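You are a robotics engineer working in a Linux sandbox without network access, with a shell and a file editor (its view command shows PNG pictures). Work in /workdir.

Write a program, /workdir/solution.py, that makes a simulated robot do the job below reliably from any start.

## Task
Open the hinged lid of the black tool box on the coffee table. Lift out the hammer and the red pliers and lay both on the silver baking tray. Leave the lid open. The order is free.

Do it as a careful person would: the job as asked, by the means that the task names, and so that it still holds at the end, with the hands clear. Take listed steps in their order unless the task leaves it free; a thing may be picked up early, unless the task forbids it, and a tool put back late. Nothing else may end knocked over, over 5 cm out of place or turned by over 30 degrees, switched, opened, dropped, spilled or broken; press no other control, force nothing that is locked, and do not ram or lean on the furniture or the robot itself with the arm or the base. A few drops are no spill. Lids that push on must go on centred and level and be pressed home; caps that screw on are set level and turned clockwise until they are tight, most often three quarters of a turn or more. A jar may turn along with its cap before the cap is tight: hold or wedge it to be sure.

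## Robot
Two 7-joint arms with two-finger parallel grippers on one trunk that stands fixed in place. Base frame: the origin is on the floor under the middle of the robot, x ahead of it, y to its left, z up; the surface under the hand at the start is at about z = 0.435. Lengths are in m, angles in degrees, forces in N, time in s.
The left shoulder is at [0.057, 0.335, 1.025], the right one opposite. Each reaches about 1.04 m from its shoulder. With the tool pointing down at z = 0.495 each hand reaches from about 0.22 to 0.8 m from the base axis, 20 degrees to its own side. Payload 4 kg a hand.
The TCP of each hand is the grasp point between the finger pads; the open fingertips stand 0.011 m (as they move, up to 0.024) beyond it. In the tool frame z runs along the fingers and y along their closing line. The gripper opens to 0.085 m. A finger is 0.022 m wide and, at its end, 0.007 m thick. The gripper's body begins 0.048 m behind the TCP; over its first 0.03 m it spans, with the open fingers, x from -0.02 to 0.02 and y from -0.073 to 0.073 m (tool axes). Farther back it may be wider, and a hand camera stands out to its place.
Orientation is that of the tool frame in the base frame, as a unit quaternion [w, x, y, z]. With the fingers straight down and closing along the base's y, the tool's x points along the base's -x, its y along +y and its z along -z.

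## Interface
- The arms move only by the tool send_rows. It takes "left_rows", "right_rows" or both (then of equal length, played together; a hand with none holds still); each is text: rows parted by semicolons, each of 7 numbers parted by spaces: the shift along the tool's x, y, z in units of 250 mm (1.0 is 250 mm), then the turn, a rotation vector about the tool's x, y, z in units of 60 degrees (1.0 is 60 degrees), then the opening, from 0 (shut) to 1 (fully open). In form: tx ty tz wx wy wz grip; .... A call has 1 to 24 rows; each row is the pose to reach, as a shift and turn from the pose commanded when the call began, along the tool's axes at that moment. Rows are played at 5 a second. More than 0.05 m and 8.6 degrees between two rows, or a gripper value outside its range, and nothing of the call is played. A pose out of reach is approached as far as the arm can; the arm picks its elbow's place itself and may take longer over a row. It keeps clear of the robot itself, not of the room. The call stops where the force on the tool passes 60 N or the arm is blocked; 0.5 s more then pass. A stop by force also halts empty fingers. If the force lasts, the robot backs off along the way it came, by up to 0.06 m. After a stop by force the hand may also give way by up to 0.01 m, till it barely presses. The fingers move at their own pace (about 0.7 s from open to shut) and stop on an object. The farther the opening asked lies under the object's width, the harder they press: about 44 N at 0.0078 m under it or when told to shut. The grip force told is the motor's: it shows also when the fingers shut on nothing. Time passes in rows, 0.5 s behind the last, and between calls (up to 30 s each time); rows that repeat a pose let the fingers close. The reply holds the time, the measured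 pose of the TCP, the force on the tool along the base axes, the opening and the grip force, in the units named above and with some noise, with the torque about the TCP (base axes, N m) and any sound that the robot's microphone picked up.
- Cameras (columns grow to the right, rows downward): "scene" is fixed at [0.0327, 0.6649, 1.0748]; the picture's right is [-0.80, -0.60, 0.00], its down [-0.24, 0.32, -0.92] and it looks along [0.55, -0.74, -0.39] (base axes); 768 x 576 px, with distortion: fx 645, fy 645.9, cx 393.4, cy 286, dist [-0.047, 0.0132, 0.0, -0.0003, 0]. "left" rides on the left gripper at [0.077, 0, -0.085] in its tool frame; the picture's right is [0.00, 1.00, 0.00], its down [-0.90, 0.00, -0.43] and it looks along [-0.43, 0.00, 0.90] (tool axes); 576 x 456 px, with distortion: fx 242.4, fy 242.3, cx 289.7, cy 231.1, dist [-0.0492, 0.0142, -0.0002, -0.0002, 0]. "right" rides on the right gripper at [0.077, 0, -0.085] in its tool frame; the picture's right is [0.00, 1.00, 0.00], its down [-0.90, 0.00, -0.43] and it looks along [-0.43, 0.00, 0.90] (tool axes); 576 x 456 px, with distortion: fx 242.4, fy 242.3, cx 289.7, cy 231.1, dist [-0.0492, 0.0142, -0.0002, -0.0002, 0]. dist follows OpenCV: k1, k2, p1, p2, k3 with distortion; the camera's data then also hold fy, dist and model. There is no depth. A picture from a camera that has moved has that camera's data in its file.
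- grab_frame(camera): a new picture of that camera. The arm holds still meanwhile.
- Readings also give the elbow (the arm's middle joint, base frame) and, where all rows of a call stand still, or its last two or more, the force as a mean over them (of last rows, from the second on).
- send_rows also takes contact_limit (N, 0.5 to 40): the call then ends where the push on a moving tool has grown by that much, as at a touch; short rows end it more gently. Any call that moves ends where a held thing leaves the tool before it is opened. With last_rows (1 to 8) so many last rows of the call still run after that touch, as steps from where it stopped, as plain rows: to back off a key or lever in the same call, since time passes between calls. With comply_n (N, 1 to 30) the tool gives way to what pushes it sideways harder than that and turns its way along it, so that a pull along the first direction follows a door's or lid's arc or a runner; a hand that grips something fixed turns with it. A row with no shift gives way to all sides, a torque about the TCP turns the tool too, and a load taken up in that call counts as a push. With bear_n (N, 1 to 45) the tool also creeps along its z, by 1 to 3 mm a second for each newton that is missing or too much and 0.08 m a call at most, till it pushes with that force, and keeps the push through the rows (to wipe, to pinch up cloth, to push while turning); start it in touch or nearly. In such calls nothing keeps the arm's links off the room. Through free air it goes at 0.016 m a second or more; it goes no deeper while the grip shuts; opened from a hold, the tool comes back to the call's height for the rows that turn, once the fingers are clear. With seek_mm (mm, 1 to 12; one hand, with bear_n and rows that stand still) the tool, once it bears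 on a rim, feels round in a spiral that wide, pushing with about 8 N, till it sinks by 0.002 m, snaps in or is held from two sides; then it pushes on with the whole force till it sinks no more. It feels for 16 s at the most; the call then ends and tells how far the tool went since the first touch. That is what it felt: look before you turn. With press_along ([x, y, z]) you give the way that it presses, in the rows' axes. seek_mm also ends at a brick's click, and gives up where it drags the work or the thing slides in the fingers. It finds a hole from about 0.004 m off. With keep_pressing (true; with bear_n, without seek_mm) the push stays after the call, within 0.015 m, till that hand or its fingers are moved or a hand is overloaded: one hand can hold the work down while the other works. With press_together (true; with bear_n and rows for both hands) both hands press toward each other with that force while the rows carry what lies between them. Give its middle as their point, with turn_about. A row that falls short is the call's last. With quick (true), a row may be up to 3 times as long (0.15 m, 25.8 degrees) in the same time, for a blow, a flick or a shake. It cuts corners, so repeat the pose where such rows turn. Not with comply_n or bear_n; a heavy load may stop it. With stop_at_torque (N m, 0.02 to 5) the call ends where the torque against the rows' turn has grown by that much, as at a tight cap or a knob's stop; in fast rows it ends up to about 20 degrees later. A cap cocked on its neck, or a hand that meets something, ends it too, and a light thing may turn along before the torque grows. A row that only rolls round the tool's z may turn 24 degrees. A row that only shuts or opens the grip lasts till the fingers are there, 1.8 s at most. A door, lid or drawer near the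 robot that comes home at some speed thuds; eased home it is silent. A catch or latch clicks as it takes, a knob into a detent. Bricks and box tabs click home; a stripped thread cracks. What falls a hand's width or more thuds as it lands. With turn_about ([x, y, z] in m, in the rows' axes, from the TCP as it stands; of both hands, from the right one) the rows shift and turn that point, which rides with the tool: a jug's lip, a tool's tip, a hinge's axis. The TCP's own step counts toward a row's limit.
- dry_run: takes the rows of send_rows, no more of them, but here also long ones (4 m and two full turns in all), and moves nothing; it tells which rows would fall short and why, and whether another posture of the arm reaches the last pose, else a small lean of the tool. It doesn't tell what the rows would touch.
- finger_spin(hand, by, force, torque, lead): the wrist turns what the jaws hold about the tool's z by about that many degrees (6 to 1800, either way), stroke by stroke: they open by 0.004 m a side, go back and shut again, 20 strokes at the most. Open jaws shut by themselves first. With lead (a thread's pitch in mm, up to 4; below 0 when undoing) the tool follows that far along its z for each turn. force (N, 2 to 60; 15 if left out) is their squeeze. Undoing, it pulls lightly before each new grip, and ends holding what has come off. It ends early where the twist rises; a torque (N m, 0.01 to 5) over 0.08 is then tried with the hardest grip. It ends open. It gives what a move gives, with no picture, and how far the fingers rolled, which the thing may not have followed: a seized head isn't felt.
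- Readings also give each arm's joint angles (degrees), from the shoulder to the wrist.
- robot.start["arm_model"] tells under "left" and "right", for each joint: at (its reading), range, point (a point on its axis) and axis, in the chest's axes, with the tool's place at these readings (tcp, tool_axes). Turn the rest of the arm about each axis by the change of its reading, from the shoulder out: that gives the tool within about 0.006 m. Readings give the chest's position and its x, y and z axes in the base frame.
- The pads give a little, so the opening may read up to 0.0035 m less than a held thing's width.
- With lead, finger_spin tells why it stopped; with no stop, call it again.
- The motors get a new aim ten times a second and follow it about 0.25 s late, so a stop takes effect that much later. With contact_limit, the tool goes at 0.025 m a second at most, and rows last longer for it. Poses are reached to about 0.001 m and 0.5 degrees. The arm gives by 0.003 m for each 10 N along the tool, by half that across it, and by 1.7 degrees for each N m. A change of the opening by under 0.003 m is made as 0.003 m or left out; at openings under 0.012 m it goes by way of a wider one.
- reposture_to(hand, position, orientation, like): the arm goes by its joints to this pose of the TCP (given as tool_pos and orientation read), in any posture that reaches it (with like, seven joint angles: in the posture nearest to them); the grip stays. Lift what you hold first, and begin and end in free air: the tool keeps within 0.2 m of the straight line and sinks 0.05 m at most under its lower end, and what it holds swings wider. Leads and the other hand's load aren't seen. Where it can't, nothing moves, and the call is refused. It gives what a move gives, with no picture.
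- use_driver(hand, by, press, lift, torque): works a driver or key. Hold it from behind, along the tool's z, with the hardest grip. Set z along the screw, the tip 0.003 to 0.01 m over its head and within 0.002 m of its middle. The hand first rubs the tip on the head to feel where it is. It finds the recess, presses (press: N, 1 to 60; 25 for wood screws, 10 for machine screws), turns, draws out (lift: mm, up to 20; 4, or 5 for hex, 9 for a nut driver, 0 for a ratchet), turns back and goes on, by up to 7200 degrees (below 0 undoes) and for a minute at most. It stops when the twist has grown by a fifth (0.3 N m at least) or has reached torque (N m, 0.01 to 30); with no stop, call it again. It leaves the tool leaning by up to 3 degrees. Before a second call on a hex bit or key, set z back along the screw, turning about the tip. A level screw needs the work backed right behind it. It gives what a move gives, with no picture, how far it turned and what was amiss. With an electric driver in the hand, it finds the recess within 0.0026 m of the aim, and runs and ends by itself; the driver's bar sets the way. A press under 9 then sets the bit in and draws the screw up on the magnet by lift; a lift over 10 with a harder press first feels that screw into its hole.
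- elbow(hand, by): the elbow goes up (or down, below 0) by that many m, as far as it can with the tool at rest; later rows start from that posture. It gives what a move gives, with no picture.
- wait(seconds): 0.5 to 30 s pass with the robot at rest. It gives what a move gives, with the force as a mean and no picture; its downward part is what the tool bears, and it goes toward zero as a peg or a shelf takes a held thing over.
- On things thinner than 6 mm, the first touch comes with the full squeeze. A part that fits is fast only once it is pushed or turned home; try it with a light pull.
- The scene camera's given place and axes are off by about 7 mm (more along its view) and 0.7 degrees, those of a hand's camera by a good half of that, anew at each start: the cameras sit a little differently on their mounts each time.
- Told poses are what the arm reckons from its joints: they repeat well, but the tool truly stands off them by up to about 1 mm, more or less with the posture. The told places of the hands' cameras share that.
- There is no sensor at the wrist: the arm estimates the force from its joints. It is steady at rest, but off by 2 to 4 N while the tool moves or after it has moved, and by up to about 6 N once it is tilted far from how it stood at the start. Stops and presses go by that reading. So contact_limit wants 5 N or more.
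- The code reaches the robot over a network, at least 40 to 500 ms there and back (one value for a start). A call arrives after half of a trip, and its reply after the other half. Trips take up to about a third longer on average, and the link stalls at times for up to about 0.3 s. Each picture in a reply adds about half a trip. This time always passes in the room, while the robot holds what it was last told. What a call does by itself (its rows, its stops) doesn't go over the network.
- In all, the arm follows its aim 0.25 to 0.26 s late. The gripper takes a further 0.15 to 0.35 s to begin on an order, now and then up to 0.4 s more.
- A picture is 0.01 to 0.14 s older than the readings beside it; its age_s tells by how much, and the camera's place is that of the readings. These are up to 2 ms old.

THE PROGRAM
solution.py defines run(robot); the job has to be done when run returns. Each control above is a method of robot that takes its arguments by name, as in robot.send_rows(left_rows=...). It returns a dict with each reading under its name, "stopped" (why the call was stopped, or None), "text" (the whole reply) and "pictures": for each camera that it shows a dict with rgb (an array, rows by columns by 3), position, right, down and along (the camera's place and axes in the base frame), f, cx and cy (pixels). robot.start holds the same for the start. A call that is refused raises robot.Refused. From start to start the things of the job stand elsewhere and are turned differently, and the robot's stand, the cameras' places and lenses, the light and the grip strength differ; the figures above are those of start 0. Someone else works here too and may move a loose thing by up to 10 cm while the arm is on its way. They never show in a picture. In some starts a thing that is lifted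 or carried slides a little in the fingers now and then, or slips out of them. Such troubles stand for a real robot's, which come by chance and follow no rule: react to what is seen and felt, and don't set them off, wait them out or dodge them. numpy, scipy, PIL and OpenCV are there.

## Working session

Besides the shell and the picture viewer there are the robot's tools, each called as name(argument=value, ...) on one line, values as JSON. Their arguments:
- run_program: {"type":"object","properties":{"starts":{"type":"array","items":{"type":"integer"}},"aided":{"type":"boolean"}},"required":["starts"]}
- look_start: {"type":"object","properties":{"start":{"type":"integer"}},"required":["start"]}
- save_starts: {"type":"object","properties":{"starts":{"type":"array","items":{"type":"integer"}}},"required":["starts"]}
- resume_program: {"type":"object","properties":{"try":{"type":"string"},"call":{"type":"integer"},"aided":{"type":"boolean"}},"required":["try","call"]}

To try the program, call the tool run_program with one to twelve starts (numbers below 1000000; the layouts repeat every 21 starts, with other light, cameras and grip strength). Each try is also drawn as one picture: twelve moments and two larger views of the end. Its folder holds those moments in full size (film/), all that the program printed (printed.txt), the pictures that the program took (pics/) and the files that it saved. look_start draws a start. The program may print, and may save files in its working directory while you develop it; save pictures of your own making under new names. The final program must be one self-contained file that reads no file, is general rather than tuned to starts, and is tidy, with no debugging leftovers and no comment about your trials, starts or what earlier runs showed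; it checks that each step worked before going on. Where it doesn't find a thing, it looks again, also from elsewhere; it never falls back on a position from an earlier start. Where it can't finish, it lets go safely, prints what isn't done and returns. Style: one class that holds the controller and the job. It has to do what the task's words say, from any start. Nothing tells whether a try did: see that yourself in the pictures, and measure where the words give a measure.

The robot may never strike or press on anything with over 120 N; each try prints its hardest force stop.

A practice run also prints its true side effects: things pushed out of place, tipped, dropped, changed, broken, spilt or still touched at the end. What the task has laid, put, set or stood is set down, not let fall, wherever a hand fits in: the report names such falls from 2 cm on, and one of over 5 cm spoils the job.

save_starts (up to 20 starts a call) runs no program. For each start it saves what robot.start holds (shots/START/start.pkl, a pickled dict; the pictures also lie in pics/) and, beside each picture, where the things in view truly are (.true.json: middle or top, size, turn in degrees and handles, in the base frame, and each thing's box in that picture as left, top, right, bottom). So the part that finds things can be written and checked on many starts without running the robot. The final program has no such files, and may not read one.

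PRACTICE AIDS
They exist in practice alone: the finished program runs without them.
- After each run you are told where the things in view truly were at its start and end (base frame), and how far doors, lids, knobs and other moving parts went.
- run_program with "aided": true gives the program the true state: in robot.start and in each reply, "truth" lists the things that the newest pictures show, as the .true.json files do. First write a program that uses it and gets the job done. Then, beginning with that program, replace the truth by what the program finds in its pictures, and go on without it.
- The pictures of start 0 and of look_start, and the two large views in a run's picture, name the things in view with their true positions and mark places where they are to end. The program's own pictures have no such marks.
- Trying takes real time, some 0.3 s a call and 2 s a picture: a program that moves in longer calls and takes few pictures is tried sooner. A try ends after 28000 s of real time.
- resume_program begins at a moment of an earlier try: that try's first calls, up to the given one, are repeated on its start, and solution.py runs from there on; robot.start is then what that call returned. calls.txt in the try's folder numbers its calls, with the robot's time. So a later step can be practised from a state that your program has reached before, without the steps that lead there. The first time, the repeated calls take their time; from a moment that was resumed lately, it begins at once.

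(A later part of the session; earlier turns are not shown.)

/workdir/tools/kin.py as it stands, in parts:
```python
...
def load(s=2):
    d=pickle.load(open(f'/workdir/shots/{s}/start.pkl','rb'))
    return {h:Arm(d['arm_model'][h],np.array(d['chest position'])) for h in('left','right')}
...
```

```bash
cd /workdir; for d in runs/030_*; do echo == $d; grep -E "stayed|dry|carried|left the|blocked" $d/log.txt | grep -v "stayed [a-z]* \[ *-\?0\.[0-9]\{0,4\} *-\?0\. *-\?0\. *\]" | grep -vE "stayed [a-z]+ \[[-0. ]*\]" | cut -c1-210; done; cat runs/030_start143/log.txt | sed -n '/swung/,$p' | cut -c1-200
```

```text
== runs/030_start127
243.9 carried left [0.2838, -0.1878, 0.4658] F [-1.1, 0.0, 2.7] T [0.01, -0.34, -0.02] gap 0.0476 True 
306.5 carried left [0.5783, 0.1033, 0.4675] F [0.3, 1.3, 2.3] T [-0.31, -0.32, 0.09] gap 0.0276 True 
334.3 stayed pliers [2.e-04 1.e-03 1.e+00]
363.7 carried left [0.3204, -0.1035, 0.4653] F [0.3, 0.8, 2.4] T [-0.31, -0.1, 0.16] gap 0.0276 True 
== runs/030_start129
219.5 carried left [0.3063, -0.2526, 0.467] F [0.1, -0.5, -0.1] T [0.18, -0.11, 0.02] gap 0.0476 True 
273.5 carried left [0.5773, 0.1416, 0.4973] F [-0.1, 0.7, -0.3] T [-0.09, 0.01, 0.04] gap 0.0 False stopped in row 7 (left hand): the held thing left the tool; the comman
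322.7 carried left [0.5167, 0.1085, 0.4669] F [-0.6, -0.8, 0.5] T [0.14, 0.0, 0.09] gap 0.0284 True 
392.7 carried right [0.4043, -0.1764, 0.4643] F [0.8, -0.8, 0.1] T [-0.18, 0.17, -0.05] gap 0.0284 True 
== runs/030_start131
229.3 carried right [0.53, -0.2961, 0.4664] F [2.0, -0.1, -2.0] T [-0.1, 0.3, -0.02] gap 0.048 True 
297.1 carried left [0.6118, 0.054, 0.4693] F [0.0, 2.5, 1.4] T [-0.29, 0.03, -0.4] gap 0.028 True 
375.7 carried right [0.6717, -0.2594, 0.4665] F [2.1, -1.7, 0.5] T [0.35, 0.31, -0.04] gap 0.0276 True 
== runs/030_start134
227.1 carried right [0.4882, -0.3042, 0.4664] F [-0.4, -1.2, 0.9] T [-0.03, -0.1, 0.1] gap 0.0489 True 
301.9 carried left [0.6162, 0.0566, 0.4689] F [-1.5, -1.0, 0.8] T [0.32, -0.24, -0.22] gap 0.0279 True 
380.1 carried right [0.5834, -0.2302, 0.4669] F [0.8, -2.4, 0.2] T [0.27, 0.15, 0.19] gap 0.0276 True 
== runs/030_start136
58.5 stayed box [0.    0.001 0.   ]
68.4 stayed box [ 0.    -0.001  0.   ]
188.4 carried right [0.3279, -0.2671, 0.4665] F [1.0, 0.4, 1.1] T [0.0, 0.18, -0.02] gap 0.0475 True 
254.4 carried left [0.446, 0.0551, 0.4682] F [0.6, -1.1, 0.3] T [0.16, 0.15, 0.07] gap 0.0276 True 
324.3 carried right [0.436, -0.2179, 0.4664] F [1.3, -0.8, 0.4] T [0.09, 0.15, -0.15] gap 0.0281 True 
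== runs/030_start137
228.5 carried left [0.4272, -0.1944, 0.4681] F [1.0, 0.2, -0.7] T [-0.01, 0.16, -0.15] gap 0.0476 True 
316.6 carried left [0.5166, 0.1577, 0.4673] F [-0.7, -0.5, 0.1] T [-0.08, -0.02, 0.06] gap 0.0276 True 
384.7 carried right [0.5254, -0.3106, 0.4651] F [-0.6, 0.6, -0.7] T [-0.03, -0.17, 0.07] gap 0.0284 True 
== runs/030_start138
252.7 carried right [0.5431, -0.2507, 0.4669] F [0.3, 0.6, -0.8] T [-0.24, 0.05, -0.04] gap 0.048 True 
339.3 carried left [0.5556, 0.1086, 0.469] F [0.5, -0.4, 0.1] T [-0.03, 0.07, -0.09] gap 0.0276 True 
416.9 carried right [0.6413, -0.1776, 0.4661] F [-1.6, 0.1, 0.0] T [-0.15, -0.31, -0.05] gap 0.0276 True 
== runs/030_start139
67.5 stayed box [ 0.    -0.001  0.   ]
211.3 carried left [0.5171, -0.2043, 0.4671] F [1.3, -0.9, -2.2] T [-0.04, 0.13, 0.03] gap 0.048 True 
296.1 carried left [0.7196, 0.1499, 0.4696] F [1.4, 0.6, -0.2] T [-0.05, 0.15, 0.03] gap 0.0276 True 
353.1 carried left [0.5818, -0.1377, 0.4667] F [1.1, 0.5, -0.8] T [-0.24, 0.03, -0.13] gap 0.028 True 
== runs/030_start141
68.2 stayed box [0.    0.001 0.   ]
258.9 carried left [0.5657, -0.1796, 0.4686] F [-1.9, -0.1, 0.2] T [-0.01, -0.43, 0.17] gap 0.048 True 
346.1 carried left [0.7096, 0.1878, 0.4995] F [0.4, -0.7, -1.3] T [0.03, -0.07, -0.04] gap 0.0 False stopped in row 7 (left hand): the held thing left the tool; the comman
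409.9 carried left [0.653, 0.1579, 0.47] F [-0.2, -1.1, -1.1] T [0.09, -0.22, 0.18] gap 0.0284 True 
466.7 stayed pliers [  0.068   -0.0656 -13.    ]
534.7 carried left [0.6486, 0.156, 0.466] F [0.5, -1.0, 0.9] T [-0.03, -0.06, 0.25] gap 0.0276 True 
619.2 carried right [0.6172, -0.0886, 0.4683] F [0.1, 1.1, 2.4] T [-0.1, 0.01, -0.2] gap 0.028 True 
== runs/030_start142
58.2 stayed box [0.    0.002 0.   ]
193.9 carried right [0.4243, -0.2793, 0.465] F [0.3, 1.0, 0.9] T [-0.21, 0.13, 0.02] gap 0.048 True 
270.2 carried left [0.5346, 0.0672, 0.4684] F [-0.1, 0.2, 2.0] T [-0.04, 0.08, 0.1] gap 0.0284 True 
349.9 carried right [0.5623, -0.2262, 0.4646] F [0.6, -0.2, 1.8] T [-0.1, 0.0, 0.07] gap 0.0284 True 
== runs/030_start143
231.4 carried left [0.4816, 0.1368, 0.625] F [0.3, -0.5, -0.5] T [0.35, -0.09, -0.12] gap 0.0 False stopped in row 9 (left hand): the held thing left the tool; the comman
284.8 carried right [0.483, 0.1257, 0.5732] F [1.1, -0.1, -0.7] T [0.05, -0.16, 0.14] gap 0.0 False stopped in row 23 (right hand): the held thing left the tool; the comm
345.7 carried left [0.489, 0.1456, 0.4677] F [0.3, 0.0, 1.2] T [0.1, 0.21, 0.14] gap 0.0481 True 
425.9 carried right [0.4981, -0.1859, 0.4653] F [0.5, -1.1, -0.1] T [0.02, -0.06, 0.47] gap 0.0481 True 
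500.6 carried left [0.5569, 0.1726, 0.5023] F [0.0, -1.4, 1.3] T [0.3, 0.02, 0.04] gap 0.0 False stopped in row 17 (left hand): the held thing left the tool; the comma
580.6 carried right [0.6508, -0.1527, 0.4674] F [0.3, -0.1, 0.8] T [-0.06, -0.09, 0.28] gap 0.0276 True 
== runs/030_start145
226.2 carried right [0.5486, -0.2905, 0.4657] F [-0.6, 0.0, -0.6] T [0.02, -0.07, 0.23] gap 0.0486 True 
289.8 carried left [0.6111, 0.0577, 0.4691] F [1.6, -0.8, -1.1] T [0.22, 0.17, 0.23] gap 0.0285 True 
366.5 carried right [0.6951, -0.2659, 0.4661] F [-1.5, -0.2, 0.6] T [-0.02, -0.17, 0.13] gap 0.0285 True 
167.4 swung right [0.5489, -0.0491, 0.647] F [-0.9, 2.4, -4.9] T [-0.32, 0.0, -0.01] gap 0.022 102.03570726905457 
173.9 choose left 0.34 0.2 [2.0, 43.0, -30.0, 83.0, 23.0, 60.0, 143.0]
173.9 choose right 0.2 0.0 [-20.0, 18.0, 10.0, 101.0, -4.0, 61.0, -148.0]
191.0 spot box [ 0.584  0.158 -1.   ] 105.0
191.0 choose left 0.0 0.0 [2.0, 43.0, -30.0, 83.0, 23.0, 60.0, 143.0]
193.9 spot box [ 0.584  0.158 -1.   ] 105.0
193.9 spot pliers [ 0.5838  0.217  -1.    ] (1, [0.437, 0.456])
193.9 spot hammer [ 0.583  0.133 -1.   ] (0, [0.439, 0.47])
193.9 choose left 2.49 1.78 [5.0, 28.0, -30.0, 115.0, -139.0, -29.0, 116.0]
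210.3 spot hammer [ 0.583  0.133 -1.   ] (0, [0.439, 0.47])
210.3 stayed hammer [0. 0. 0.]
221.2 at hammer left [0.4814, 0.1359, 0.4644] F [-0.1, -0.8, 0.9] T [0.16, 0.22, 0.07] gap 0.0485 [-0.0004 -0.0003 -0.0004] stopped in row 6 (left hand): the force on the tool changed by as much
221.2 spot hammer [ 0.583  0.133 -1.   ] (0, [0.439, 0.47])
221.2 stayed hammer [0. 0. 0.]
223.3 shut left [0.4814, 0.1374, 0.4659] F [0.0, 1.0, 3.5] T [0.23, 0.12, -0.08] gap 0.0243 21.0 
231.4 carried left [0.4816, 0.1368, 0.625] F [0.3, -0.5, -0.5] T [0.35, -0.09, -0.12] gap 0.0 False stopped in row 9 (left hand): the held thing left the tool; the comman
235.8 choose left 0.17 0.04 [2.0, 43.0, -30.0, 83.0, 23.0, 60.0, 143.0]
246.9 spot box [ 0.584  0.158 -1.   ] 105.0
246.9 spot pliers [ 0.5838  0.217  -1.    ] (1, [0.437, 0.456])
246.9 spot hammer [ 0.583  0.119 -3.   ] (0, [0.439, 0.47])
246.9 choose right 3.19 2.83 [43.0, 53.0, -30.0, 65.0, 45.0, 72.0, -81.0]
246.9 choose left 0.29 0.0 [-73.0, 39.0, -75.0, 100.0, -141.0, -73.0, -11.0]
267.0 spot hammer [ 0.583  0.119 -3.   ] (0, [0.439, 0.47])
267.0 stayed hammer [0. 0. 0.]
277.6 at hammer right [0.4826, 0.1284, 0.4655] F [-2.1, -0.7, 2.6] T [-0.06, -0.45, 0.32] gap 0.0492 [ 0.0006  0.0013 -0.0013] 
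277.6 spot hammer [ 0.583  0.119 -3.   ] (0, [0.439, 0.47])
277.6 stayed hammer [0. 0. 0.]
279.7 shut right [0.4824, 0.1312, 0.4671] F [-1.5, 2.2, 3.2] T [0.01, -0.28, 0.19] gap 0.0249 21.0 
284.8 carried right [0.483, 0.1257, 0.5732] F [1.1, -0.1, -0.7] T [0.05, -0.16, 0.14] gap 0.0 False stopped in row 23 (right hand): the held thing left the tool; the comm
290.7 choose left 0.34 0.2 [2.0, 43.0, -30.0, 83.0, 23.0, 60.0, 143.0]
290.7 choose right 0.19 0.0 [-20.0, 18.0, 10.0, 101.0, -4.0, 61.0, -148.0]
307.6 spot box [ 0.584  0.158 -1.   ] 105.0
307.6 spot pliers [ 0.5838  0.217  -1.    ] (1, [0.437, 0.456])
307.6 spot hammer [ 0.583  0.113 -2.   ] (0, [0.439, 0.47])
307.6 choose left 1.61 1.48 [-4.0, 35.0, -30.0, 101.0, 2.0, 42.0, -20.0]
322.7 spot hammer [ 0.583  0.113 -2.   ] (0, [0.439, 0.47])
322.7 stayed hammer [0. 0. 0.]
333.0 at hammer left [0.4882, 0.1222, 0.4668] F [-0.7, 0.5, 5.9] T [0.29, 0.04, 0.29] gap 0.0488 [-0.0001 -0.     -0.0014] 
333.0 spot hammer [ 0.583  0.113 -2.   ] (0, [0.439, 0.47])
333.0 stayed hammer [0. 0. 0.]
335.6 shut left [0.4902, 0.1217, 0.4673] F [1.1, 0.2, 7.1] T [0.06, 0.13, -0.06] gap 0.0243 21.3 
339.4 spot box [ 0.584  0.158 -1.   ] 105.0
339.4 stayed box [0. 0. 0.]
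344.2 down left [0.4888, 0.1457, 0.4676] F [0.0, 0.3, -1.2] T [0.16, 0.16, 0.16] gap 0.0243 [ 0.      0.0001 -0.0006] stopped in row 10 (left hand): the force on the tool changed by as muc
345.7 carried left [0.489, 0.1456, 0.4677] F [0.3, 0.0, 1.2] T [0.1, 0.21, 0.14] gap 0.0481 True 
351.7 choose left 0.17 0.04 [2.0, 43.0, -30.0, 83.0, 23.0, 60.0, 143.0]
362.8 spot box [ 0.584  0.158 -1.   ] 105.0
362.8 spot pliers [ 0.5838  0.217  -1.    ] (1, [0.437, 0.456])
362.8 spot hammer [ 0.582  0.14  -1.   ] (0, [0.439, 0.47])
362.8 choose right 1.4 0.82 [40.0, 55.0, -30.0, 59.0, 36.0, 72.0, -71.0]
362.8 choose left 0.29 0.0 [-73.0, 39.0, -75.0, 100.0, -141.0, -73.0, -11.0]
384.2 spot hammer [ 0.582  0.14  -1.   ] (0, [0.439, 0.47])
384.2 stayed hammer [0. 0. 0.]
394.8 at hammer right [0.4838, 0.1451, 0.4631] F [-1.7, 0.0, 5.2] T [0.17, -0.11, 0.54] gap 0.0488 [ 0.0001  0.0019 -0.0009] 
394.8 spot hammer [ 0.582  0.14  -1.   ] (0, [0.439, 0.47])
394.8 stayed hammer [0. 0. 0.]
396.9 shut right [0.4844, 0.1478, 0.4653] F [-2.8, 0.4, 7.1] T [0.12, -0.29, 0.25] gap 0.0243 20.9 
411.6 spot tray [  0.604  -0.167 -14.   ] (0, [0.435, 0.453])
411.6 stayed tray [0. 0. 0.]
422.2 down right [0.4979, -0.1854, 0.4685] F [-0.9, -0.2, -3.3] T [0.0, -0.26, 0.4] gap 0.0243 [-0.0001  0.      0.0045] stopped in row 8 (right hand): the force on the tool changed by as muc
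424.3 down right [0.498, -0.1859, 0.4652] F [-2.3, -1.5, -2.3] T [0.18, -0.22, 0.45] gap 0.0243 [-0.     -0.0005  0.0012] stopped in row 7 (right hand): the force on the tool changed by as muc
425.9 carried right [0.4981, -0.1859, 0.4653] F [0.5, -1.1, -0.1] T [0.02, -0.06, 0.47] gap 0.0481 True 
431.9 choose right 0.22 0.04 [1.0, 45.0, -30.0, 79.0, 24.0, 62.0, 145.0]
445.7 spot tray [  0.604  -0.167 -14.   ] (0, [0.435, 0.453])
445.7 spot pliers [ 0.5838  0.217  -1.    ] (1, [0.437, 0.456])
445.7 spot hammer [  0.594  -0.21  -14.   ] (0, [0.439, 0.47])
445.7 choose left 0.34 0.2 [2.0, 43.0, -30.0, 83.0, 23.0, 60.0, 143.0]
445.7 choose right 0.29 0.0 [-73.0, 39.0, -75.0, 99.0, -141.0, -73.0, -11.0]
469.6 spot box [ 0.584  0.158 -1.   ] 105.0
469.6 spot hammer [  0.594  -0.21  -14.   ] (0, [0.439, 0.47])
469.6 spot pliers [ 0.5838  0.217  -1.    ] (1, [0.437, 0.456])
469.6 choose left 1.69 1.37 [6.0, 54.0, -30.0, 63.0, 32.0, 83.0, 151.0]
483.3 spot pliers [ 0.5838  0.217  -1.    ] (1, [0.437, 0.456])
483.3 stayed pliers [0. 0. 0.]
494.0 at pliers left [0.5937, 0.1933, 0.4668] F [-0.5, -0.2, 2.2] T [0.08, 0.0, 0.35] gap 0.0276 [-0.0009 -0.0007 -0.0013] stopped in row 6 (left hand): the force on the tool changed by as much
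494.0 spot pliers [ 0.5838  0.217  -1.    ] (1, [0.437, 0.456])
494.0 stayed pliers [0. 0. 0.]
496.1 shut left [0.5933, 0.1942, 0.4675] F [-0.2, 1.5, 2.7] T [0.03, -0.06, -0.02] gap 0.0163 21.4 
500.6 carried left [0.5569, 0.1726, 0.5023] F [0.0, -1.4, 1.3] T [0.3, 0.02, 0.04] gap 0.0 False stopped in row 17 (left hand): the held thing left the tool; the comma
507.1 choose left 0.03 0.02 [2.0, 43.0, -30.0, 83.0, 23.0, 60.0, 143.0]
511.2 spot box [ 0.584  0.158 -1.   ] 105.0
511.2 spot hammer [  0.594  -0.21  -14.   ] (0, [0.439, 0.47])
511.2 spot pliers [0.5492 0.203  1.    ] (1, [0.437, 0.456])
511.2 choose right 2.43 0.88 [46.0, 61.0, 10.0, 38.0, -15.0, 76.0, -45.0]
511.2 choose left 0.29 0.0 [-73.0, 39.0, -75.0, 100.0, -141.0, -73.0, -11.0]
540.5 spot pliers [0.5492 0.203  1.    ] (1, [0.437, 0.456])
540.5 stayed pliers [0. 0. 0.]
551.3 at pliers right [0.5571, 0.1834, 0.4651] F [-0.3, -0.8, 1.4] T [0.06, -0.14, 0.26] gap 0.0283 [-0.      0.0011 -0.0005] stopped in row 6 (right hand): the force on the tool changed by as muc
551.3 spot pliers [0.5492 0.203  1.    ] (1, [0.437, 0.456])
551.3 stayed pliers [0. 0. 0.]
553.2 shut right [0.5572, 0.1835, 0.4653] F [0.0, -1.1, 1.8] T [0.19, -0.17, 0.33] gap 0.0167 20.7 
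568.0 spot tray [  0.604  -0.167 -14.   ] (0, [0.435, 0.453])
568.0 stayed tray [0. 0. 0.]
579.0 down right [0.6502, -0.1528, 0.4668] F [0.3, -1.5, -1.3] T [0.03, -0.09, 0.16] gap 0.0152 [-0.001   0.001   0.0012] stopped in row 9 (right hand): the force on the tool changed by as muc
580.6 carried right [0.6508, -0.1527, 0.4674] F [0.3, -0.1, 0.8] T [-0.06, -0.09, 0.28] gap 0.0276 True 
586.5 choose right 0.18 0.04 [1.0, 45.0, -30.0, 79.0, 24.0, 62.0, 145.0]
598.4 spot tray [  0.604  -0.167 -14.   ] (0, [0.435, 0.453])
598.4 spot hammer [  0.594  -0.21  -14.   ] (0, [0.439, 0.47])
598.4 spot pliers [ 0.6441 -0.126  -6.    ] (1, [0.437, 0.456])
598.4 choose right 0.29 0.0 [-73.0, 39.0, -75.0, 99.0, -141.0, -73.0, -11.0]
```

```bash
cd /workdir && for d in runs/028_* runs/030_*; do f=$d/log.txt; [ -f $f ] || f=$d/printed.txt; echo $d $(grep -E "shut " $f | awk '{print $NF}' | tr '\n' ' ') slips $(grep -E "carried.*left the tool" $f | grep -oE "\[[-0-9., ]+\] F" | tr '\n' ' '); done; ls runs/030_start143; grep -B2 -A1 "left the tool" runs/030_start141/log.txt runs/030_start129/log.txt | cut -c1-220
```

```text
runs/028_start106 31.0 31.5 0.0 30.6 slips
runs/028_start107 23.0 23.5 23.5 slips
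runs/028_start109 22.9 22.8 22.7 22.7 slips [0.6892, 0.0826, 0.5025] F
runs/028_start111 21.8 21.9 21.9 slips
runs/028_start112 40.7 40.5 40.4 41.1 slips [0.5119, 0.1658, 0.5004] F
runs/028_start114 41.5 42.0 41.7 slips
runs/028_start118 20.6 20.6 20.9 21.2 20.7 20.5 20.4 slips
runs/028_start119 29.5 0.1 30.0 29.5 29.6 slips
runs/028_start120 19.6 19.4 19.9 20.1 19.5 20.4 19.9 19.4 19.3 19.5 slips [0.5945, 0.1334, 0.5117] F [0.7087, 0.1901, 0.4978] F [0.6389, 0.1599, 0.4954] F
runs/028_start123 42.6 42.5 43.4 slips
runs/028_start125 31.7 32.0 0.0 31.3 slips
runs/028_start126 23.4 23.3 23.6 slips
runs/030_start127 39.6 39.8 39.2 slips
runs/030_start129 34.0 33.4 33.7 34.0 slips [0.5773, 0.1416, 0.4973] F
runs/030_start131 34.5 34.6 35.1 slips
runs/030_start134 44.3 43.6 43.7 slips
runs/030_start136 39.6 39.8 39.8 slips
runs/030_start137 35.6 36.1 35.6 slips
runs/030_start138 30.6 30.8 30.2 slips
runs/030_start139 25.7 25.9 25.9 slips
runs/030_start141 27.4 26.9 26.5 0.1 27.1 26.9 slips [0.7096, 0.1878, 0.4995] F
runs/030_start142 34.1 34.1 33.3 slips
runs/030_start143 21.0 21.0 21.3 20.9 21.4 20.7 slips [0.4816, 0.1368, 0.625] F [0.483, 0.1257, 0.5732] F [0.5569, 0.1726, 0.5023] F
runs/030_start145 38.9 38.6 38.6 slips
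calls.txt
film
film.png
log.txt
look01.pkl
look03.pkl
look04.pkl
look05.pkl
look06.pkl
look07.pkl
look08.pkl
look09.pkl
look10.pkl
look11.pkl
look12.pkl
look13.pkl
look14.pkl
look15.pkl
look16.pkl
look17.pkl
look18.pkl
look19.pkl
look20.pkl
look21.pkl
look22.pkl
look23.pkl
look24.pkl
look25.pkl
look26.pkl
look27.pkl
look28.pkl
look29.pkl
look30.pkl
look31.pkl
look32.pkl
look33.pkl
look34.pkl
pics
printed.txt
solution.py
runs/030_start141/log.txt-341.2 stayed pliers [0. 0. 0.]
runs/030_start141/log.txt-343.5 shut left [0.7087, 0.1923, 0.4691] F [-1.3, -1.4, 2.2] T [0.52, -0.45, 0.26] gap 0.0168 26.9 
runs/030_start141/log.txt:346.1 carried left [0.7096, 0.1878, 0.4995] F [0.4, -0.7, -1.3] T [0.03, -0.07, -0.04] gap 0.0 False stopped in row 7 (left hand): the held thing left the tool; the comman
runs/030_start141/log.txt-352.9 choose left 0.25 0.02 [5.0, 59.0, -30.0, 49.0, 26.0, 77.0, 152.0]
--
runs/030_start129/log.txt-270.0 stayed pliers [0. 0. 0.]
runs/030_start129/log.txt-271.5 shut left [0.5772, 0.1437, 0.4688] F [1.5, 3.2, 2.4] T [-0.05, 0.07, 0.22] gap 0.0164 33.4 
runs/030_start129/log.txt:273.5 carried left [0.5773, 0.1416, 0.4973] F [-0.1, 0.7, -0.3] T [-0.09, 0.01, 0.04] gap 0.0 False stopped in row 7 (left hand): the held thing left the tool; the comman
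runs/030_start129/log.txt-279.2 choose left 0.03 0.01 [8.0, 44.0, -30.0, 81.0, 23.0, 61.0, 138.0]
```

```bash
cd /workdir && cat > tools/ds.py <<'EOF'
import glob,pickle,numpy as np
def looks(pat='0[23]*'):
    out=[]
    for f in sorted(glob.glob('/workdir/runs/%s/look*.pkl'%pat)):
        p=pickle.load(open(f,'rb')); p['path']=f; p['id']=f.split('/')[-2][:3]+'_'+f.split('start')[1].replace('/look','_').replace('.pkl',''); out.append(p)
    return out
EOF
cd tools && python3 - <<'EOF'
from ds import *
np.set_printoptions(precision=3,suppress=True)
L=looks(); print(len(L))
import collections
print(collections.Counter((tuple(p['why'][1:3]),tuple(p['asked'])) for p in L))
for p in L:
    if p['asked']==['hammer'] and p['pose'][0][2]<0.5:
        z=p['pose'][1][:,2]; print(p['id'],p['hand'],'z',z,'cam',p['pose'][1][0,0].round(),'pos',p['pose'][0],p['places']['hammer'])
EOF
```

```text
702
Counter({(('stayed', 'pick'), ('pliers',)): 114, (('stayed', 'pick'), ('hammer',)): 82, (('survey', 'find'), ('box',)): 78, (('survey', 'find'), ('box', 'hammer', 'pliers')): 58, (('stayed', 'carry'), ('tray',)): 57, (('stayed', 'touch_wall'), ('box',)): 52, (('stayed', 'swing_lid'), ('box',)): 50, (('survey', 'find'), ('box', 'pliers', 'hammer')): 43, (('stayed', 'carry'), ('box',)): 33, (('survey', 'find'), ('tray', 'hammer', 'pliers')): 31, (('run', '<module>'), ('box', 'tray')): 26, (('survey', 'find'), ('tray',)): 26, (('survey', 'find'), ('tray', 'pliers', 'hammer')): 25, (('stayed', 'free_catch'), ('box',)): 24, (('stayed', 'lay'), ('tray',)): 3})
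028_106_14 left z [ 0.15  -0.141 -0.979] cam 1.0 pos [0.474 0.091 0.466] [ 0.573  0.084 -2.   ]
028_107_14 right z [ 0.286 -0.076 -0.955] cam 1.0 pos [0.469 0.042 0.464] [ 0.57   0.037 -2.   ]
028_109_14 right z [ 0.156 -0.138 -0.978] cam 1.0 pos [0.6   0.033 0.465] [ 0.697  0.028 -1.   ]
028_111_14 right z [ 0.29  -0.067 -0.955] cam 1.0 pos [0.546 0.091 0.464] [ 0.647  0.085 -2.   ]
028_112_14 right z [ 0.155 -0.138 -0.978] cam 1.0 pos [0.476 0.144 0.465] [ 0.573  0.137 -1.   ]
028_114_14 right z [ 0.287 -0.066 -0.956] cam 1.0 pos [0.37  0.088 0.463] [ 0.471  0.084 -1.   ]
028_118_14 left z [-0.004 -0.138 -0.99 ] cam 1.0 pos [0.625 0.131 0.464] [0.72  0.129 0.   ]
028_118_18 left z [-0.004 -0.006 -1.   ] cam 1.0 pos [0.625 0.154 0.46 ] [0.72  0.155 0.   ]
028_118_22 left z [-0.002 -0.07  -0.998] cam 1.0 pos [0.623 0.136 0.462] [0.719 0.135 0.   ]
028_118_26 left z [ 0.004  0.    -1.   ] cam 1.0 pos [0.627 0.154 0.46 ] [0.721 0.155 0.   ]
028_118_30 left z [-0.002 -0.068 -0.998] cam 1.0 pos [0.622 0.135 0.462] [0.718 0.134 0.   ]
028_118_34 left z [ 0. -0. -1.] cam 1.0 pos [0.626 0.154 0.46 ] [ 0.72   0.153 -1.   ]
028_118_38 left z [-0.006 -0.064 -0.998] cam 1.0 pos [0.623 0.138 0.462] [0.718 0.135 0.   ]
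028_119_14 left z [-0.004 -0.134 -0.991] cam 1.0 pos [0.601 0.14  0.464] [ 0.697  0.134 -2.   ]
028_119_18 right z [ 0.308  0.136 -0.942] cam 1.0 pos [0.604 0.166 0.484] [ 0.699  0.16  -2.   ]
028_119_21 left z [ 0.424 -0.01  -0.906] cam 1.0 pos [0.626 0.158 0.463] [ 0.729  0.154 -2.   ]
028_120_14 left z [ 0.155 -0.14  -0.978] cam 1.0 pos [0.61  0.133 0.466] [ 0.708  0.129 -1.   ]
028_120_20 left z [ 0.153 -0.138 -0.979] cam 1.0 pos [0.595 0.133 0.466] [ 0.692  0.129 -1.   ]
028_120_23 left z [ 0.15  -0.14  -0.979] cam 1.0 pos [0.591 0.126 0.466] [ 0.69   0.123 -1.   ]
028_120_30 left z [ 0.155 -0.14  -0.978] cam 1.0 pos [0.588 0.128 0.466] [ 0.687  0.123 -1.   ]
028_120_37 left z [-0.001 -0.144 -0.99 ] cam 1.0 pos [0.588 0.129 0.464] [ 0.683  0.124 -1.   ]
028_120_41 right z [ 0.289  0.127 -0.949] cam 1.0 pos [0.606 0.152 0.466] [ 0.71   0.155 -1.   ]
028_123_14 right z [ 0.296 -0.074 -0.952] cam 1.0 pos [0.553 0.091 0.463] [ 0.653  0.086 -2.   ]
028_125_14 right z [-0.157 -0.135 -0.978] cam -1.0 pos [0.333 0.038 0.465] [ 0.426  0.032 -1.   ]
028_126_14 right z [-0.003 -0.136 -0.991] cam 1.0 pos [0.312 0.039 0.463] [ 0.407  0.033 -1.   ]
030_127_14 left z [ 0.155 -0.14  -0.978] cam 1.0 pos [0.477 0.084 0.465] [ 0.574  0.08  -1.   ]
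030_129_14 left z [-0.003 -0.134 -0.991] cam 1.0 pos [0.477 0.088 0.464] [ 0.573  0.082 -2.   ]
030_131_14 right z [ 0.153 -0.139 -0.978] cam 1.0 pos [0.578 0.035 0.465] [ 0.676  0.029 -1.   ]
030_134_14 right z [ 0.153 -0.138 -0.979] cam 1.0 pos [0.584 0.038 0.465] [ 0.681  0.032 -1.   ]
030_136_14 right z [-0.156 -0.125 -0.98 ] cam -1.0 pos [0.343 0.039 0.464] [ 0.434  0.031 -2.   ]
030_137_14 left z [ 0.156 -0.137 -0.978] cam 1.0 pos [0.473 0.14  0.465] [ 0.57   0.133 -2.   ]
030_138_14 right z [ 0.155 -0.136 -0.979] cam 1.0 pos [0.517 0.09  0.465] [ 0.615  0.083 -1.   ]
030_139_14 left z [ 0.155 -0.133 -0.979] cam 1.0 pos [0.62  0.128 0.466] [0.719 0.126 1.   ]
030_141_14 left z [ 0.157 -0.133 -0.979] cam 1.0 pos [0.611 0.134 0.465] [ 0.709  0.13  -1.   ]
030_142_14 right z [-0.003 -0.134 -0.991] cam 1.0 pos [0.427 0.049 0.463] [ 0.522  0.043 -1.   ]
030_143_14 left z [ 0.294 -0.074 -0.953] cam 1.0 pos [0.481 0.136 0.464] [ 0.583  0.133 -1.   ]
030_143_17 right z [ 0.286 -0.143 -0.948] cam 1.0 pos [0.483 0.128 0.466] [ 0.583  0.119 -3.   ]
030_143_20 left z [-0.016 -0.275 -0.961] cam 1.0 pos [0.488 0.122 0.467] [ 0.583  0.113 -2.   ]
030_143_24 right z [ 0.157 -0.064 -0.985] cam 1.0 pos [0.484 0.145 0.463] [ 0.582  0.14  -1.   ]
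030_145_14 right z [ 0.293 -0.075 -0.953] cam 1.0 pos [0.574 0.037 0.464] [ 0.675  0.032 -2.   ]
```

```bash
cd /workdir/tools && python3 - <<'EOF'
from ds import *
np.set_printoptions(precision=3,suppress=True)
L=looks()
for p in L:
    if p['why'][2]=='carry':
        T={t['name']:t for t in p['truth']}
        n='hammer' if p['gap']>0.02 else 'pliers'
        t=T.get(n)
        if t is None: continue
        P,R=p['pose']; a=np.radians(t['yaw']+180); c=np.array(t['centre']); d=P-c
        loc=np.array([d[0]*np.cos(a)+d[1]*np.sin(a),-d[0]*np.sin(a)+d[1]*np.cos(a),d[2]])
        print(p['id'],p['asked'][0],n,'tilt',t.get('tilt'),'tcp in tool',loc,'z',R[:,2],'gap',p['gap'])
print(t)
EOF
```

```text
028_106_15 tray hammer tilt 19 tcp in tool [-0.092  0.    -0.02 ] z [ 0.155 -0.149 -0.977] gap 0.0248
028_106_20 box pliers tilt 1 tcp in tool [ 0.005 -0.031  0.021] z [ 0.193  0.24  -0.951] gap 0.016
028_106_27 tray pliers tilt 1 tcp in tool [-0.    -0.026  0.02 ] z [ 0.291 -0.051 -0.955] gap 0.0172
028_107_15 tray hammer tilt 1 tcp in tool [-0.102  0.001  0.013] z [ 0.281 -0.113 -0.953] gap 0.0244
028_107_20 box pliers tilt 1 tcp in tool [ 0.003 -0.032  0.023] z [ 0.196  0.244 -0.95 ] gap 0.0164
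028_107_24 tray pliers tilt 1 tcp in tool [ 0.009 -0.028  0.019] z [ 0.045  0.137 -0.99 ] gap 0.0164
028_109_15 tray hammer tilt 0 tcp in tool [-0.097  0.002  0.011] z [ 0.182 -0.094 -0.979] gap 0.0244
028_109_23 box pliers tilt 1 tcp in tool [-0.002 -0.031  0.023] z [ 0.446  0.187 -0.875] gap 0.0165
028_109_27 tray pliers tilt 1 tcp in tool [ 0.001 -0.025  0.02 ] z [ 0.287  0.094 -0.953] gap 0.0168
028_111_15 tray hammer tilt 15 tcp in tool [-0.098  0.001  0.041] z [ 0.272 -0.129 -0.953] gap 0.0239
028_111_20 box pliers tilt 1 tcp in tool [ 0.003 -0.031  0.023] z [ 0.194  0.24  -0.951] gap 0.0164
028_111_24 tray pliers tilt 3 tcp in tool [-0.007 -0.036  0.022] z [ 0.431  0.026 -0.902] gap 0.0164
028_112_15 tray hammer tilt 1 tcp in tool [-0.098  0.001  0.012] z [ 0.087  0.192 -0.977] gap 0.025
028_112_20 box pliers tilt 1 tcp in tool [ 0.011 -0.03   0.022] z [-0.123  0.219 -0.968] gap 0.016
028_112_27 tray pliers tilt 6 tcp in tool [-0.01  -0.044  0.024] z [-0.119  0.277 -0.953] gap 0.0164
028_114_15 tray hammer tilt 1 tcp in tool [-0.102  0.     0.01 ] z [ 0.292 -0.061 -0.954] gap 0.0244
028_114_20 box pliers tilt 1 tcp in tool [ 0.01  -0.031  0.021] z [-0.127  0.222 -0.967] gap 0.0164
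028_114_24 tray pliers tilt 1 tcp in tool [ 0.006 -0.028  0.018] z [ 0.01   0.137 -0.99 ] gap 0.0164
028_118_15 box hammer tilt 4 tcp in tool [-0.094  0.001  0.013] z [-0.002 -0.144 -0.99 ] gap 0.0244
028_118_19 box hammer tilt 0 tcp in tool [-0.093 -0.     0.009] z [-0.002 -0.004 -1.   ] gap 0.024
028_118_23 box hammer tilt 1 tcp in tool [-0.095  0.001  0.009] z [-0.004 -0.074 -0.997] gap 0.0244
028_118_27 box hammer tilt 0 tcp in tool [-0.092  0.     0.008] z [-0.    -0.002 -1.   ] gap 0.024
028_118_31 box hammer tilt 0 tcp in tool [-0.094  0.001  0.009] z [-0.002 -0.07  -0.998] gap 0.0244
028_118_35 box hammer tilt 0 tcp in tool [-0.093 -0.     0.008] z [-0.002 -0.    -1.   ] gap 0.024
028_118_39 box hammer tilt 1 tcp in tool [-0.094  0.     0.009] z [ 0.002 -0.072 -0.997] gap 0.0244
028_119_15 box hammer tilt 0 tcp in tool [-0.095  0.002  0.01 ] z [-0.006 -0.14  -0.99 ] gap 0.0248
028_119_22 tray hammer tilt 0 tcp in tool [-0.102 -0.     0.01 ] z [ 0.418 -0.082 -0.905] gap 0.0244
028_119_27 box pliers tilt 1 tcp in tool [-0.001 -0.032  0.023] z [ 0.328  0.215 -0.92 ] gap 0.0164
028_119_31 tray pliers tilt 1 tcp in tool [-0.003 -0.025  0.02 ] z [ 0.42   0.042 -0.907] gap 0.0172
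028_120_15 tray hammer tilt 12 tcp in tool [-0.097  0.002  0.01 ] z [ 0.178 -0.125 -0.976] gap 0.024
028_120_16 tray hammer tilt 17 tcp in tool [-0.086 -0.    -0.004] z [ 0.175 -0.116 -0.978] gap 0.0237
028_120_17 tray hammer tilt 18 tcp in tool [-0.083  0.002 -0.006] z [ 0.182 -0.125 -0.975] gap 0.0237
028_120_24 tray hammer tilt 1 tcp in tool [-0.099  0.001  0.013] z [ 0.177 -0.118 -0.977] gap 0.025
028_120_25 tray hammer tilt 16 tcp in tool [-0.097  0.     0.034] z [ 0.171 -0.122 -0.978] gap 0.024
028_120_26 tray hammer tilt 41 tcp in tool [-0.07   0.001 -0.049] z [ 0.174 -0.12  -0.978] gap 0.024
028_120_27 tray hammer tilt 52 tcp in tool [-0.057 -0.001 -0.061] z [ 0.167 -0.114 -0.979] gap 0.024
028_120_31 tray hammer tilt 1 tcp in tool [-0.098  0.002  0.009] z [ 0.181 -0.122 -0.976] gap 0.025
028_120_32 tray hammer tilt 29 tcp in tool [-0.088  0.001 -0.032] z [ 0.179 -0.108 -0.978] gap 0.024
028_120_33 tray hammer tilt 24 tcp in tool [-0.091  0.001 -0.018] z [ 0.18  -0.107 -0.978] gap 0.024
028_120_34 tray hammer tilt 33 tcp in tool [-0.082  0.001 -0.037] z [ 0.176 -0.108 -0.979] gap 0.024
028_120_38 box hammer tilt 2 tcp in tool [-0.094  0.002  0.012] z [-0.007 -0.136 -0.991] gap 0.0243
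028_120_42 tray hammer tilt 8 tcp in tool [-0.101 -0.003  0.027] z [ 0.26   0.18  -0.949] gap 0.024
028_120_50 box pliers tilt 2 tcp in tool [ 0.003 -0.032  0.023] z [ 0.327  0.22  -0.919] gap 0.0157
028_120_57 tray pliers tilt 8 tcp in tool [-0.012 -0.042  0.028] z [ 0.415  0.083 -0.906] gap 0.0166
028_123_15 tray hammer tilt 1 tcp in tool [-0.099  0.002  0.011] z [ 0.297  0.017 -0.955] gap 0.0243
028_123_20 box pliers tilt 1 tcp in tool [ 0.003 -0.032  0.023] z [ 0.192  0.239 -0.952] gap 0.0165
028_123_24 tray pliers tilt 1 tcp in tool [ 0.001 -0.027  0.019] z [ 0.281  0.112 -0.953] gap 0.0168
028_125_15 tray hammer tilt 1 tcp in tool [-0.093  0.002  0.011] z [-0.133 -0.156 -0.979] gap 0.0248
028_125_20 box pliers tilt 1 tcp in tool [ 0.011 -0.03   0.021] z [-0.131  0.217 -0.967] gap 0.016
028_125_27 tray pliers tilt 3 tcp in tool [ 0.007 -0.033  0.019] z [ 0.004  0.07  -0.998] gap 0.0164
028_126_15 tray hammer tilt 4 tcp in tool [-0.095  0.002  0.014] z [-0.008 -0.14  -0.99 ] gap 0.0245
028_126_20 box pliers tilt 1 tcp in tool [ 0.011 -0.031  0.021] z [-0.128  0.218 -0.967] gap 0.0161
028_126_24 tray pliers tilt 1 tcp in tool [ 0.008 -0.024  0.017] z [ 0.006 -0.001 -1.   ] gap 0.0168
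030_127_15 tray hammer tilt 1 tcp in tool [-0.098  0.001  0.011] z [ 0.153 -0.147 -0.977] gap 0.0247
030_127_20 box pliers tilt 1 tcp in tool [ 0.003 -0.031  0.02 ] z [ 0.19   0.248 -0.95 ] gap 0.0164
030_127_24 tray pliers tilt 1 tcp in tool [ 0.003 -0.027  0.018] z [ 0.16  -0.029 -0.987] gap 0.0169
030_129_15 tray hammer tilt 4 tcp in tool [-0.095  0.001  0.012] z [ 0.009 -0.143 -0.99 ] gap 0.0244
030_129_23 box pliers tilt 3 tcp in tool [ 0.007 -0.031  0.022] z [ 0.034  0.199 -0.979] gap 0.0159
030_129_27 tray pliers tilt 8 tcp in tool [-0.004 -0.048  0.023] z [ 0.008  0.07  -0.998] gap 0.0164
030_131_15 tray hammer tilt 1 tcp in tool [-0.096  0.003  0.013] z [ 0.143 -0.157 -0.977] gap 0.0248
030_131_20 box pliers tilt 1 tcp in tool [ 0.002 -0.029  0.022] z [ 0.327  0.218 -0.92 ] gap 0.016
030_131_24 tray pliers tilt 1 tcp in tool [ 0.001 -0.025  0.02 ] z [ 0.302 -0.013 -0.953] gap 0.0168
030_134_15 tray hammer tilt 1 tcp in tool [-0.097  0.002  0.012] z [ 0.157 -0.135 -0.978] gap 0.0243
030_134_20 box pliers tilt 1 tcp in tool [ 0.002 -0.029  0.021] z [ 0.329  0.215 -0.919] gap 0.0159
030_134_24 tray pliers tilt 1 tcp in tool [-0.001 -0.026  0.019] z [ 0.293  0.047 -0.955] gap 0.0171
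030_136_15 tray hammer tilt 1 tcp in tool [-0.091  0.002  0.011] z [-0.153 -0.133 -0.979] gap 0.0247
030_136_20 box pliers tilt 1 tcp in tool [ 0.009 -0.031  0.021] z [-0.127  0.23  -0.965] gap 0.0163
030_136_24 tray pliers tilt 1 tcp in tool [ 0.016 -0.027  0.02 ] z [-0.278  0.107 -0.955] gap 0.0156
030_137_15 tray hammer tilt 10 tcp in tool [-0.097  0.003  0.016] z [ 0.148 -0.146 -0.978] gap 0.024
030_137_20 box pliers tilt 1 tcp in tool [ 0.014 -0.029  0.02 ] z [-0.122  0.22  -0.968] gap 0.0156
030_137_24 tray pliers tilt 1 tcp in tool [ 0.005 -0.026  0.019] z [ 0.164  0.043 -0.986] gap 0.0168
030_138_15 tray hammer tilt 1 tcp in tool [-0.099  0.001  0.011] z [ 0.167 -0.128 -0.978] gap 0.0248
030_138_20 box pliers tilt 1 tcp in tool [ 0.003 -0.031  0.021] z [ 0.192  0.248 -0.949] gap 0.0164
030_138_24 tray pliers tilt 1 tcp in tool [ 0.004 -0.027  0.02 ] z [ 0.166  0.056 -0.985] gap 0.0167
030_139_15 tray hammer tilt 1 tcp in tool [-0.099  0.002  0.012] z [ 0.156 -0.151 -0.976] gap 0.0248
030_139_20 box pliers tilt 1 tcp in tool [ 0.001 -0.03   0.023] z [ 0.315  0.227 -0.922] gap 0.0164
030_139_24 tray pliers tilt 1 tcp in tool [-0.001 -0.025  0.021] z [ 0.42  -0.077 -0.904] gap 0.0172
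030_141_15 tray hammer tilt 0 tcp in tool [-0.095  0.002  0.013] z [ 0.178 -0.123 -0.976] gap 0.0248
030_141_23 box pliers tilt 4 tcp in tool [ 0.006 -0.031  0.025] z [ 0.245  0.247 -0.938] gap 0.0152
030_141_30 box pliers tilt 1 tcp in tool [0.004 0.014 0.019] z [ 0.175 -0.127 -0.976] gap 0.0168
030_141_34 tray pliers tilt 7 tcp in tool [0.006 0.008 0.023] z [ 0.394  0.164 -0.904] gap 0.0152
030_142_15 tray hammer tilt 1 tcp in tool [-0.094  0.001  0.011] z [ 0.001 -0.142 -0.99 ] gap 0.0248
030_142_20 box pliers tilt 1 tcp in tool [ 0.009 -0.032  0.022] z [-0.125  0.223 -0.967] gap 0.0159
030_142_24 tray pliers tilt 1 tcp in tool [ 0.01  -0.026  0.017] z [ 0.008  0.068 -0.998] gap 0.0164
030_143_21 box hammer tilt 1 tcp in tool [-0.094  0.005  0.011] z [-0.001 -0.279 -0.96 ] gap 0.0243
030_143_25 tray hammer tilt 7 tcp in tool [-0.099  0.     0.019] z [ 0.142 -0.105 -0.984] gap 0.0239
030_143_33 tray pliers tilt 13 tcp in tool [ 0.011 -0.035  0.02 ] z [ 0.051  0.134 -0.99 ] gap 0.0152
030_145_15 tray hammer tilt 1 tcp in tool [-0.101 -0.001  0.01 ] z [ 0.273 -0.129 -0.953] gap 0.0243
030_145_20 box pliers tilt 1 tcp in tool [ 0.001 -0.031  0.023] z [ 0.331  0.206 -0.921] gap 0.016
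030_145_24 tray pliers tilt 1 tcp in tool [ 0.002 -0.026  0.02 ] z [ 0.3   -0.028 -0.954] gap 0.0167
{'name': 'pliers', 'centre': [0.698, -0.239, 0.609], 'size': [0.173, 0.04, 0.016], 'yaw': 168.0, 'tilt': 1, 'foot_top_z': [0.6, 0.619], 'handles': [[0.736, -0.255, 0.609]]}
```

```bash
cd /workdir/tools && cat > vv.py <<'EOF'
from ds import *
import cv2,sys
from PIL import Image,ImageDraw
def truth_places(p):
    T={t['name']:t for t in p['truth']}; out={}
    wrap=lambda d,P=360:(d+P/2)%P-P/2
    lid,t=T.get('tool box lid'),T.get('tool box')
    if lid:
        yaw=np.degrees(np.arctan2(lid['axis'][1],lid['axis'][0])); a=np.radians(yaw)
        out['box']=np.array([lid['pivot'][0]-0.107*np.sin(a),lid['pivot'][1]+0.107*np.cos(a),yaw]); out['lid']=lid['now']
    elif t: out['box']=np.array([*t['centre'][:2],wrap(t['yaw'],180)])
    for n,k in (('tray','baking tray'),('hammer','hammer'),('pliers','pliers')):
        t=T.get(k)
        if t:
            pl=np.array([*t['centre'][:2],wrap(t['yaw'],180) if n=='tray' else wrap(t['yaw']+180)])
            if n=='pliers': a=np.radians(pl[2]); pl[:2]+=(0.009*np.sin(a),-0.009*np.cos(a))
            out[n]=pl; out[n+'_z']=t['foot_top_z']
    return out
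def proj(p,P):
    d=np.asarray(P)-p['position']; z=d@np.array(p['along']); zz=np.where(z>0.01,z,np.nan)
    x=d@np.array(p['right'])/zz; y=d@np.array(p['down'])/zz
    k1,k2,p1,p2,k3=p['dist']; r=x*x+y*y; s=1+k1*r+k2*r*r+k3*r**3
    return np.stack([p['cx']+p['f']*(x*s+2*p1*x*y+p2*(r+2*x*x)),p['cy']+p['fy']*(y*s+p1*(r+2*y*y)+2*p2*x*y)],-1)
def rect(p,place,z,hx,hy,res,img=None):
    a=np.radians(place[2]); u,v=np.meshgrid(np.arange(-hx,hx,res)+res/2,np.arange(hy,-hy,-res)-res/2)
    P=np.stack([place[0]+u*np.cos(a)-v*np.sin(a),place[1]+u*np.sin(a)+v*np.cos(a),np.full_like(u,z)],-1)
    q=np.nan_to_num(proj(p,P),nan=-9).astype(np.float32)
    return cv2.remap(p['rgb'] if img is None else img,q[...,0],q[...,1],cv2.INTER_LINEAR)
def gam(im,g=0.5): return (255*(im/255.)**g).astype(np.uint8)
def mont(ims,labels,cols,out='/workdir/out/a.png'):
    h,w=ims[0].shape[:2]; rows=-(-len(ims)//cols); M=Image.new('RGB',(w*cols,h*rows)); D=ImageDraw.Draw(M)
    for i,(im,l) in enumerate(zip(ims,labels)):
        M.paste(Image.fromarray(im),(i%cols*w,i//cols*h)); D.text((i%cols*w+2,i//cols*h+2),l,fill=(255,255,0))
    M.save(out)
EOF
python3 - <<'EOF'
from vv import *
L=looks()
S=[p for p in L if p['why'][1]=='survey' and p['asked']==['box'] and truth_places(p)['lid']<10]
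print(len(S)); S=S[::3][:16]
mont([gam(rect(p,truth_places(p)['box'],0.61,0.26,0.18,0.0015),0.6) for p in S],[p['id']+' %.1f'%truth_places(p)['lid'] for p in S],4)
print([t for t in S[0]['truth'] if 'lid' in t['name']])
EOF
```

```text
52
[{'name': 'tool box lid', 'centre': [0.406, 0.061, 0.602], 'handles': [[0.406, 0.167, 0.565]], 'moves': 'turns', 'axis': [1.0, 0.0, 0.0], 'pivot': [0.406, -0.046, 0.559], 'now': -0.0, 'shut_open': [0.0, 105.0]}]
```

View /workdir/out/a.png

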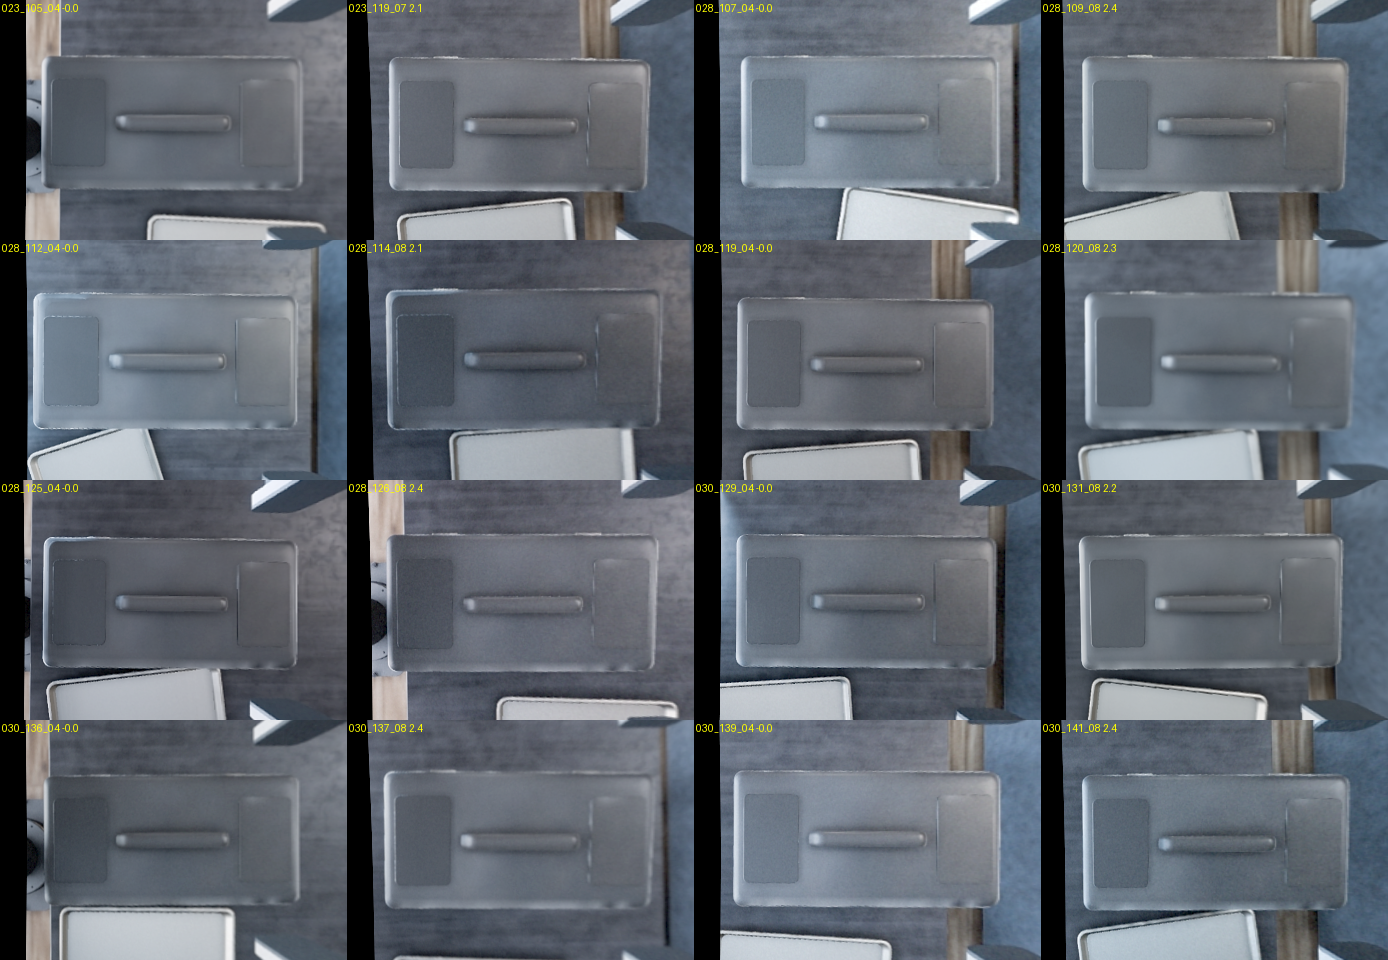

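```bash
cd /workdir/tools && python3 - <<'EOF'
from vv import *
L=looks()
S=[p for p in L if p['why'][1]=='survey' and p['asked'][0]=='box' and truth_places(p).get('lid',105)>60]
print(len(S)); S=S[::8][:16]
mont([gam(rect(p,truth_places(p)['box'],0.559,0.26,0.22,0.0015),0.6) for p in S],[p['id'] for p in S],4)
ims=[];lab=[]
for k in ('touch_wall','free_catch','swing_lid','carry'):
    S=[p for p in L if p['why'][2]==k and p['asked']==['box'] and p['id'][:7] in ('030_129','030_139','028_126')]
    ims+=[cv2.resize(gam(p['rgb'],0.7),None,fx=0.55,fy=0.55,interpolation=cv2.INTER_AREA) for p in S]; lab+=[p['id']+k for p in S]
mont(ims,lab,5,'/workdir/out/b.png')
EOF
```

```text
127
```

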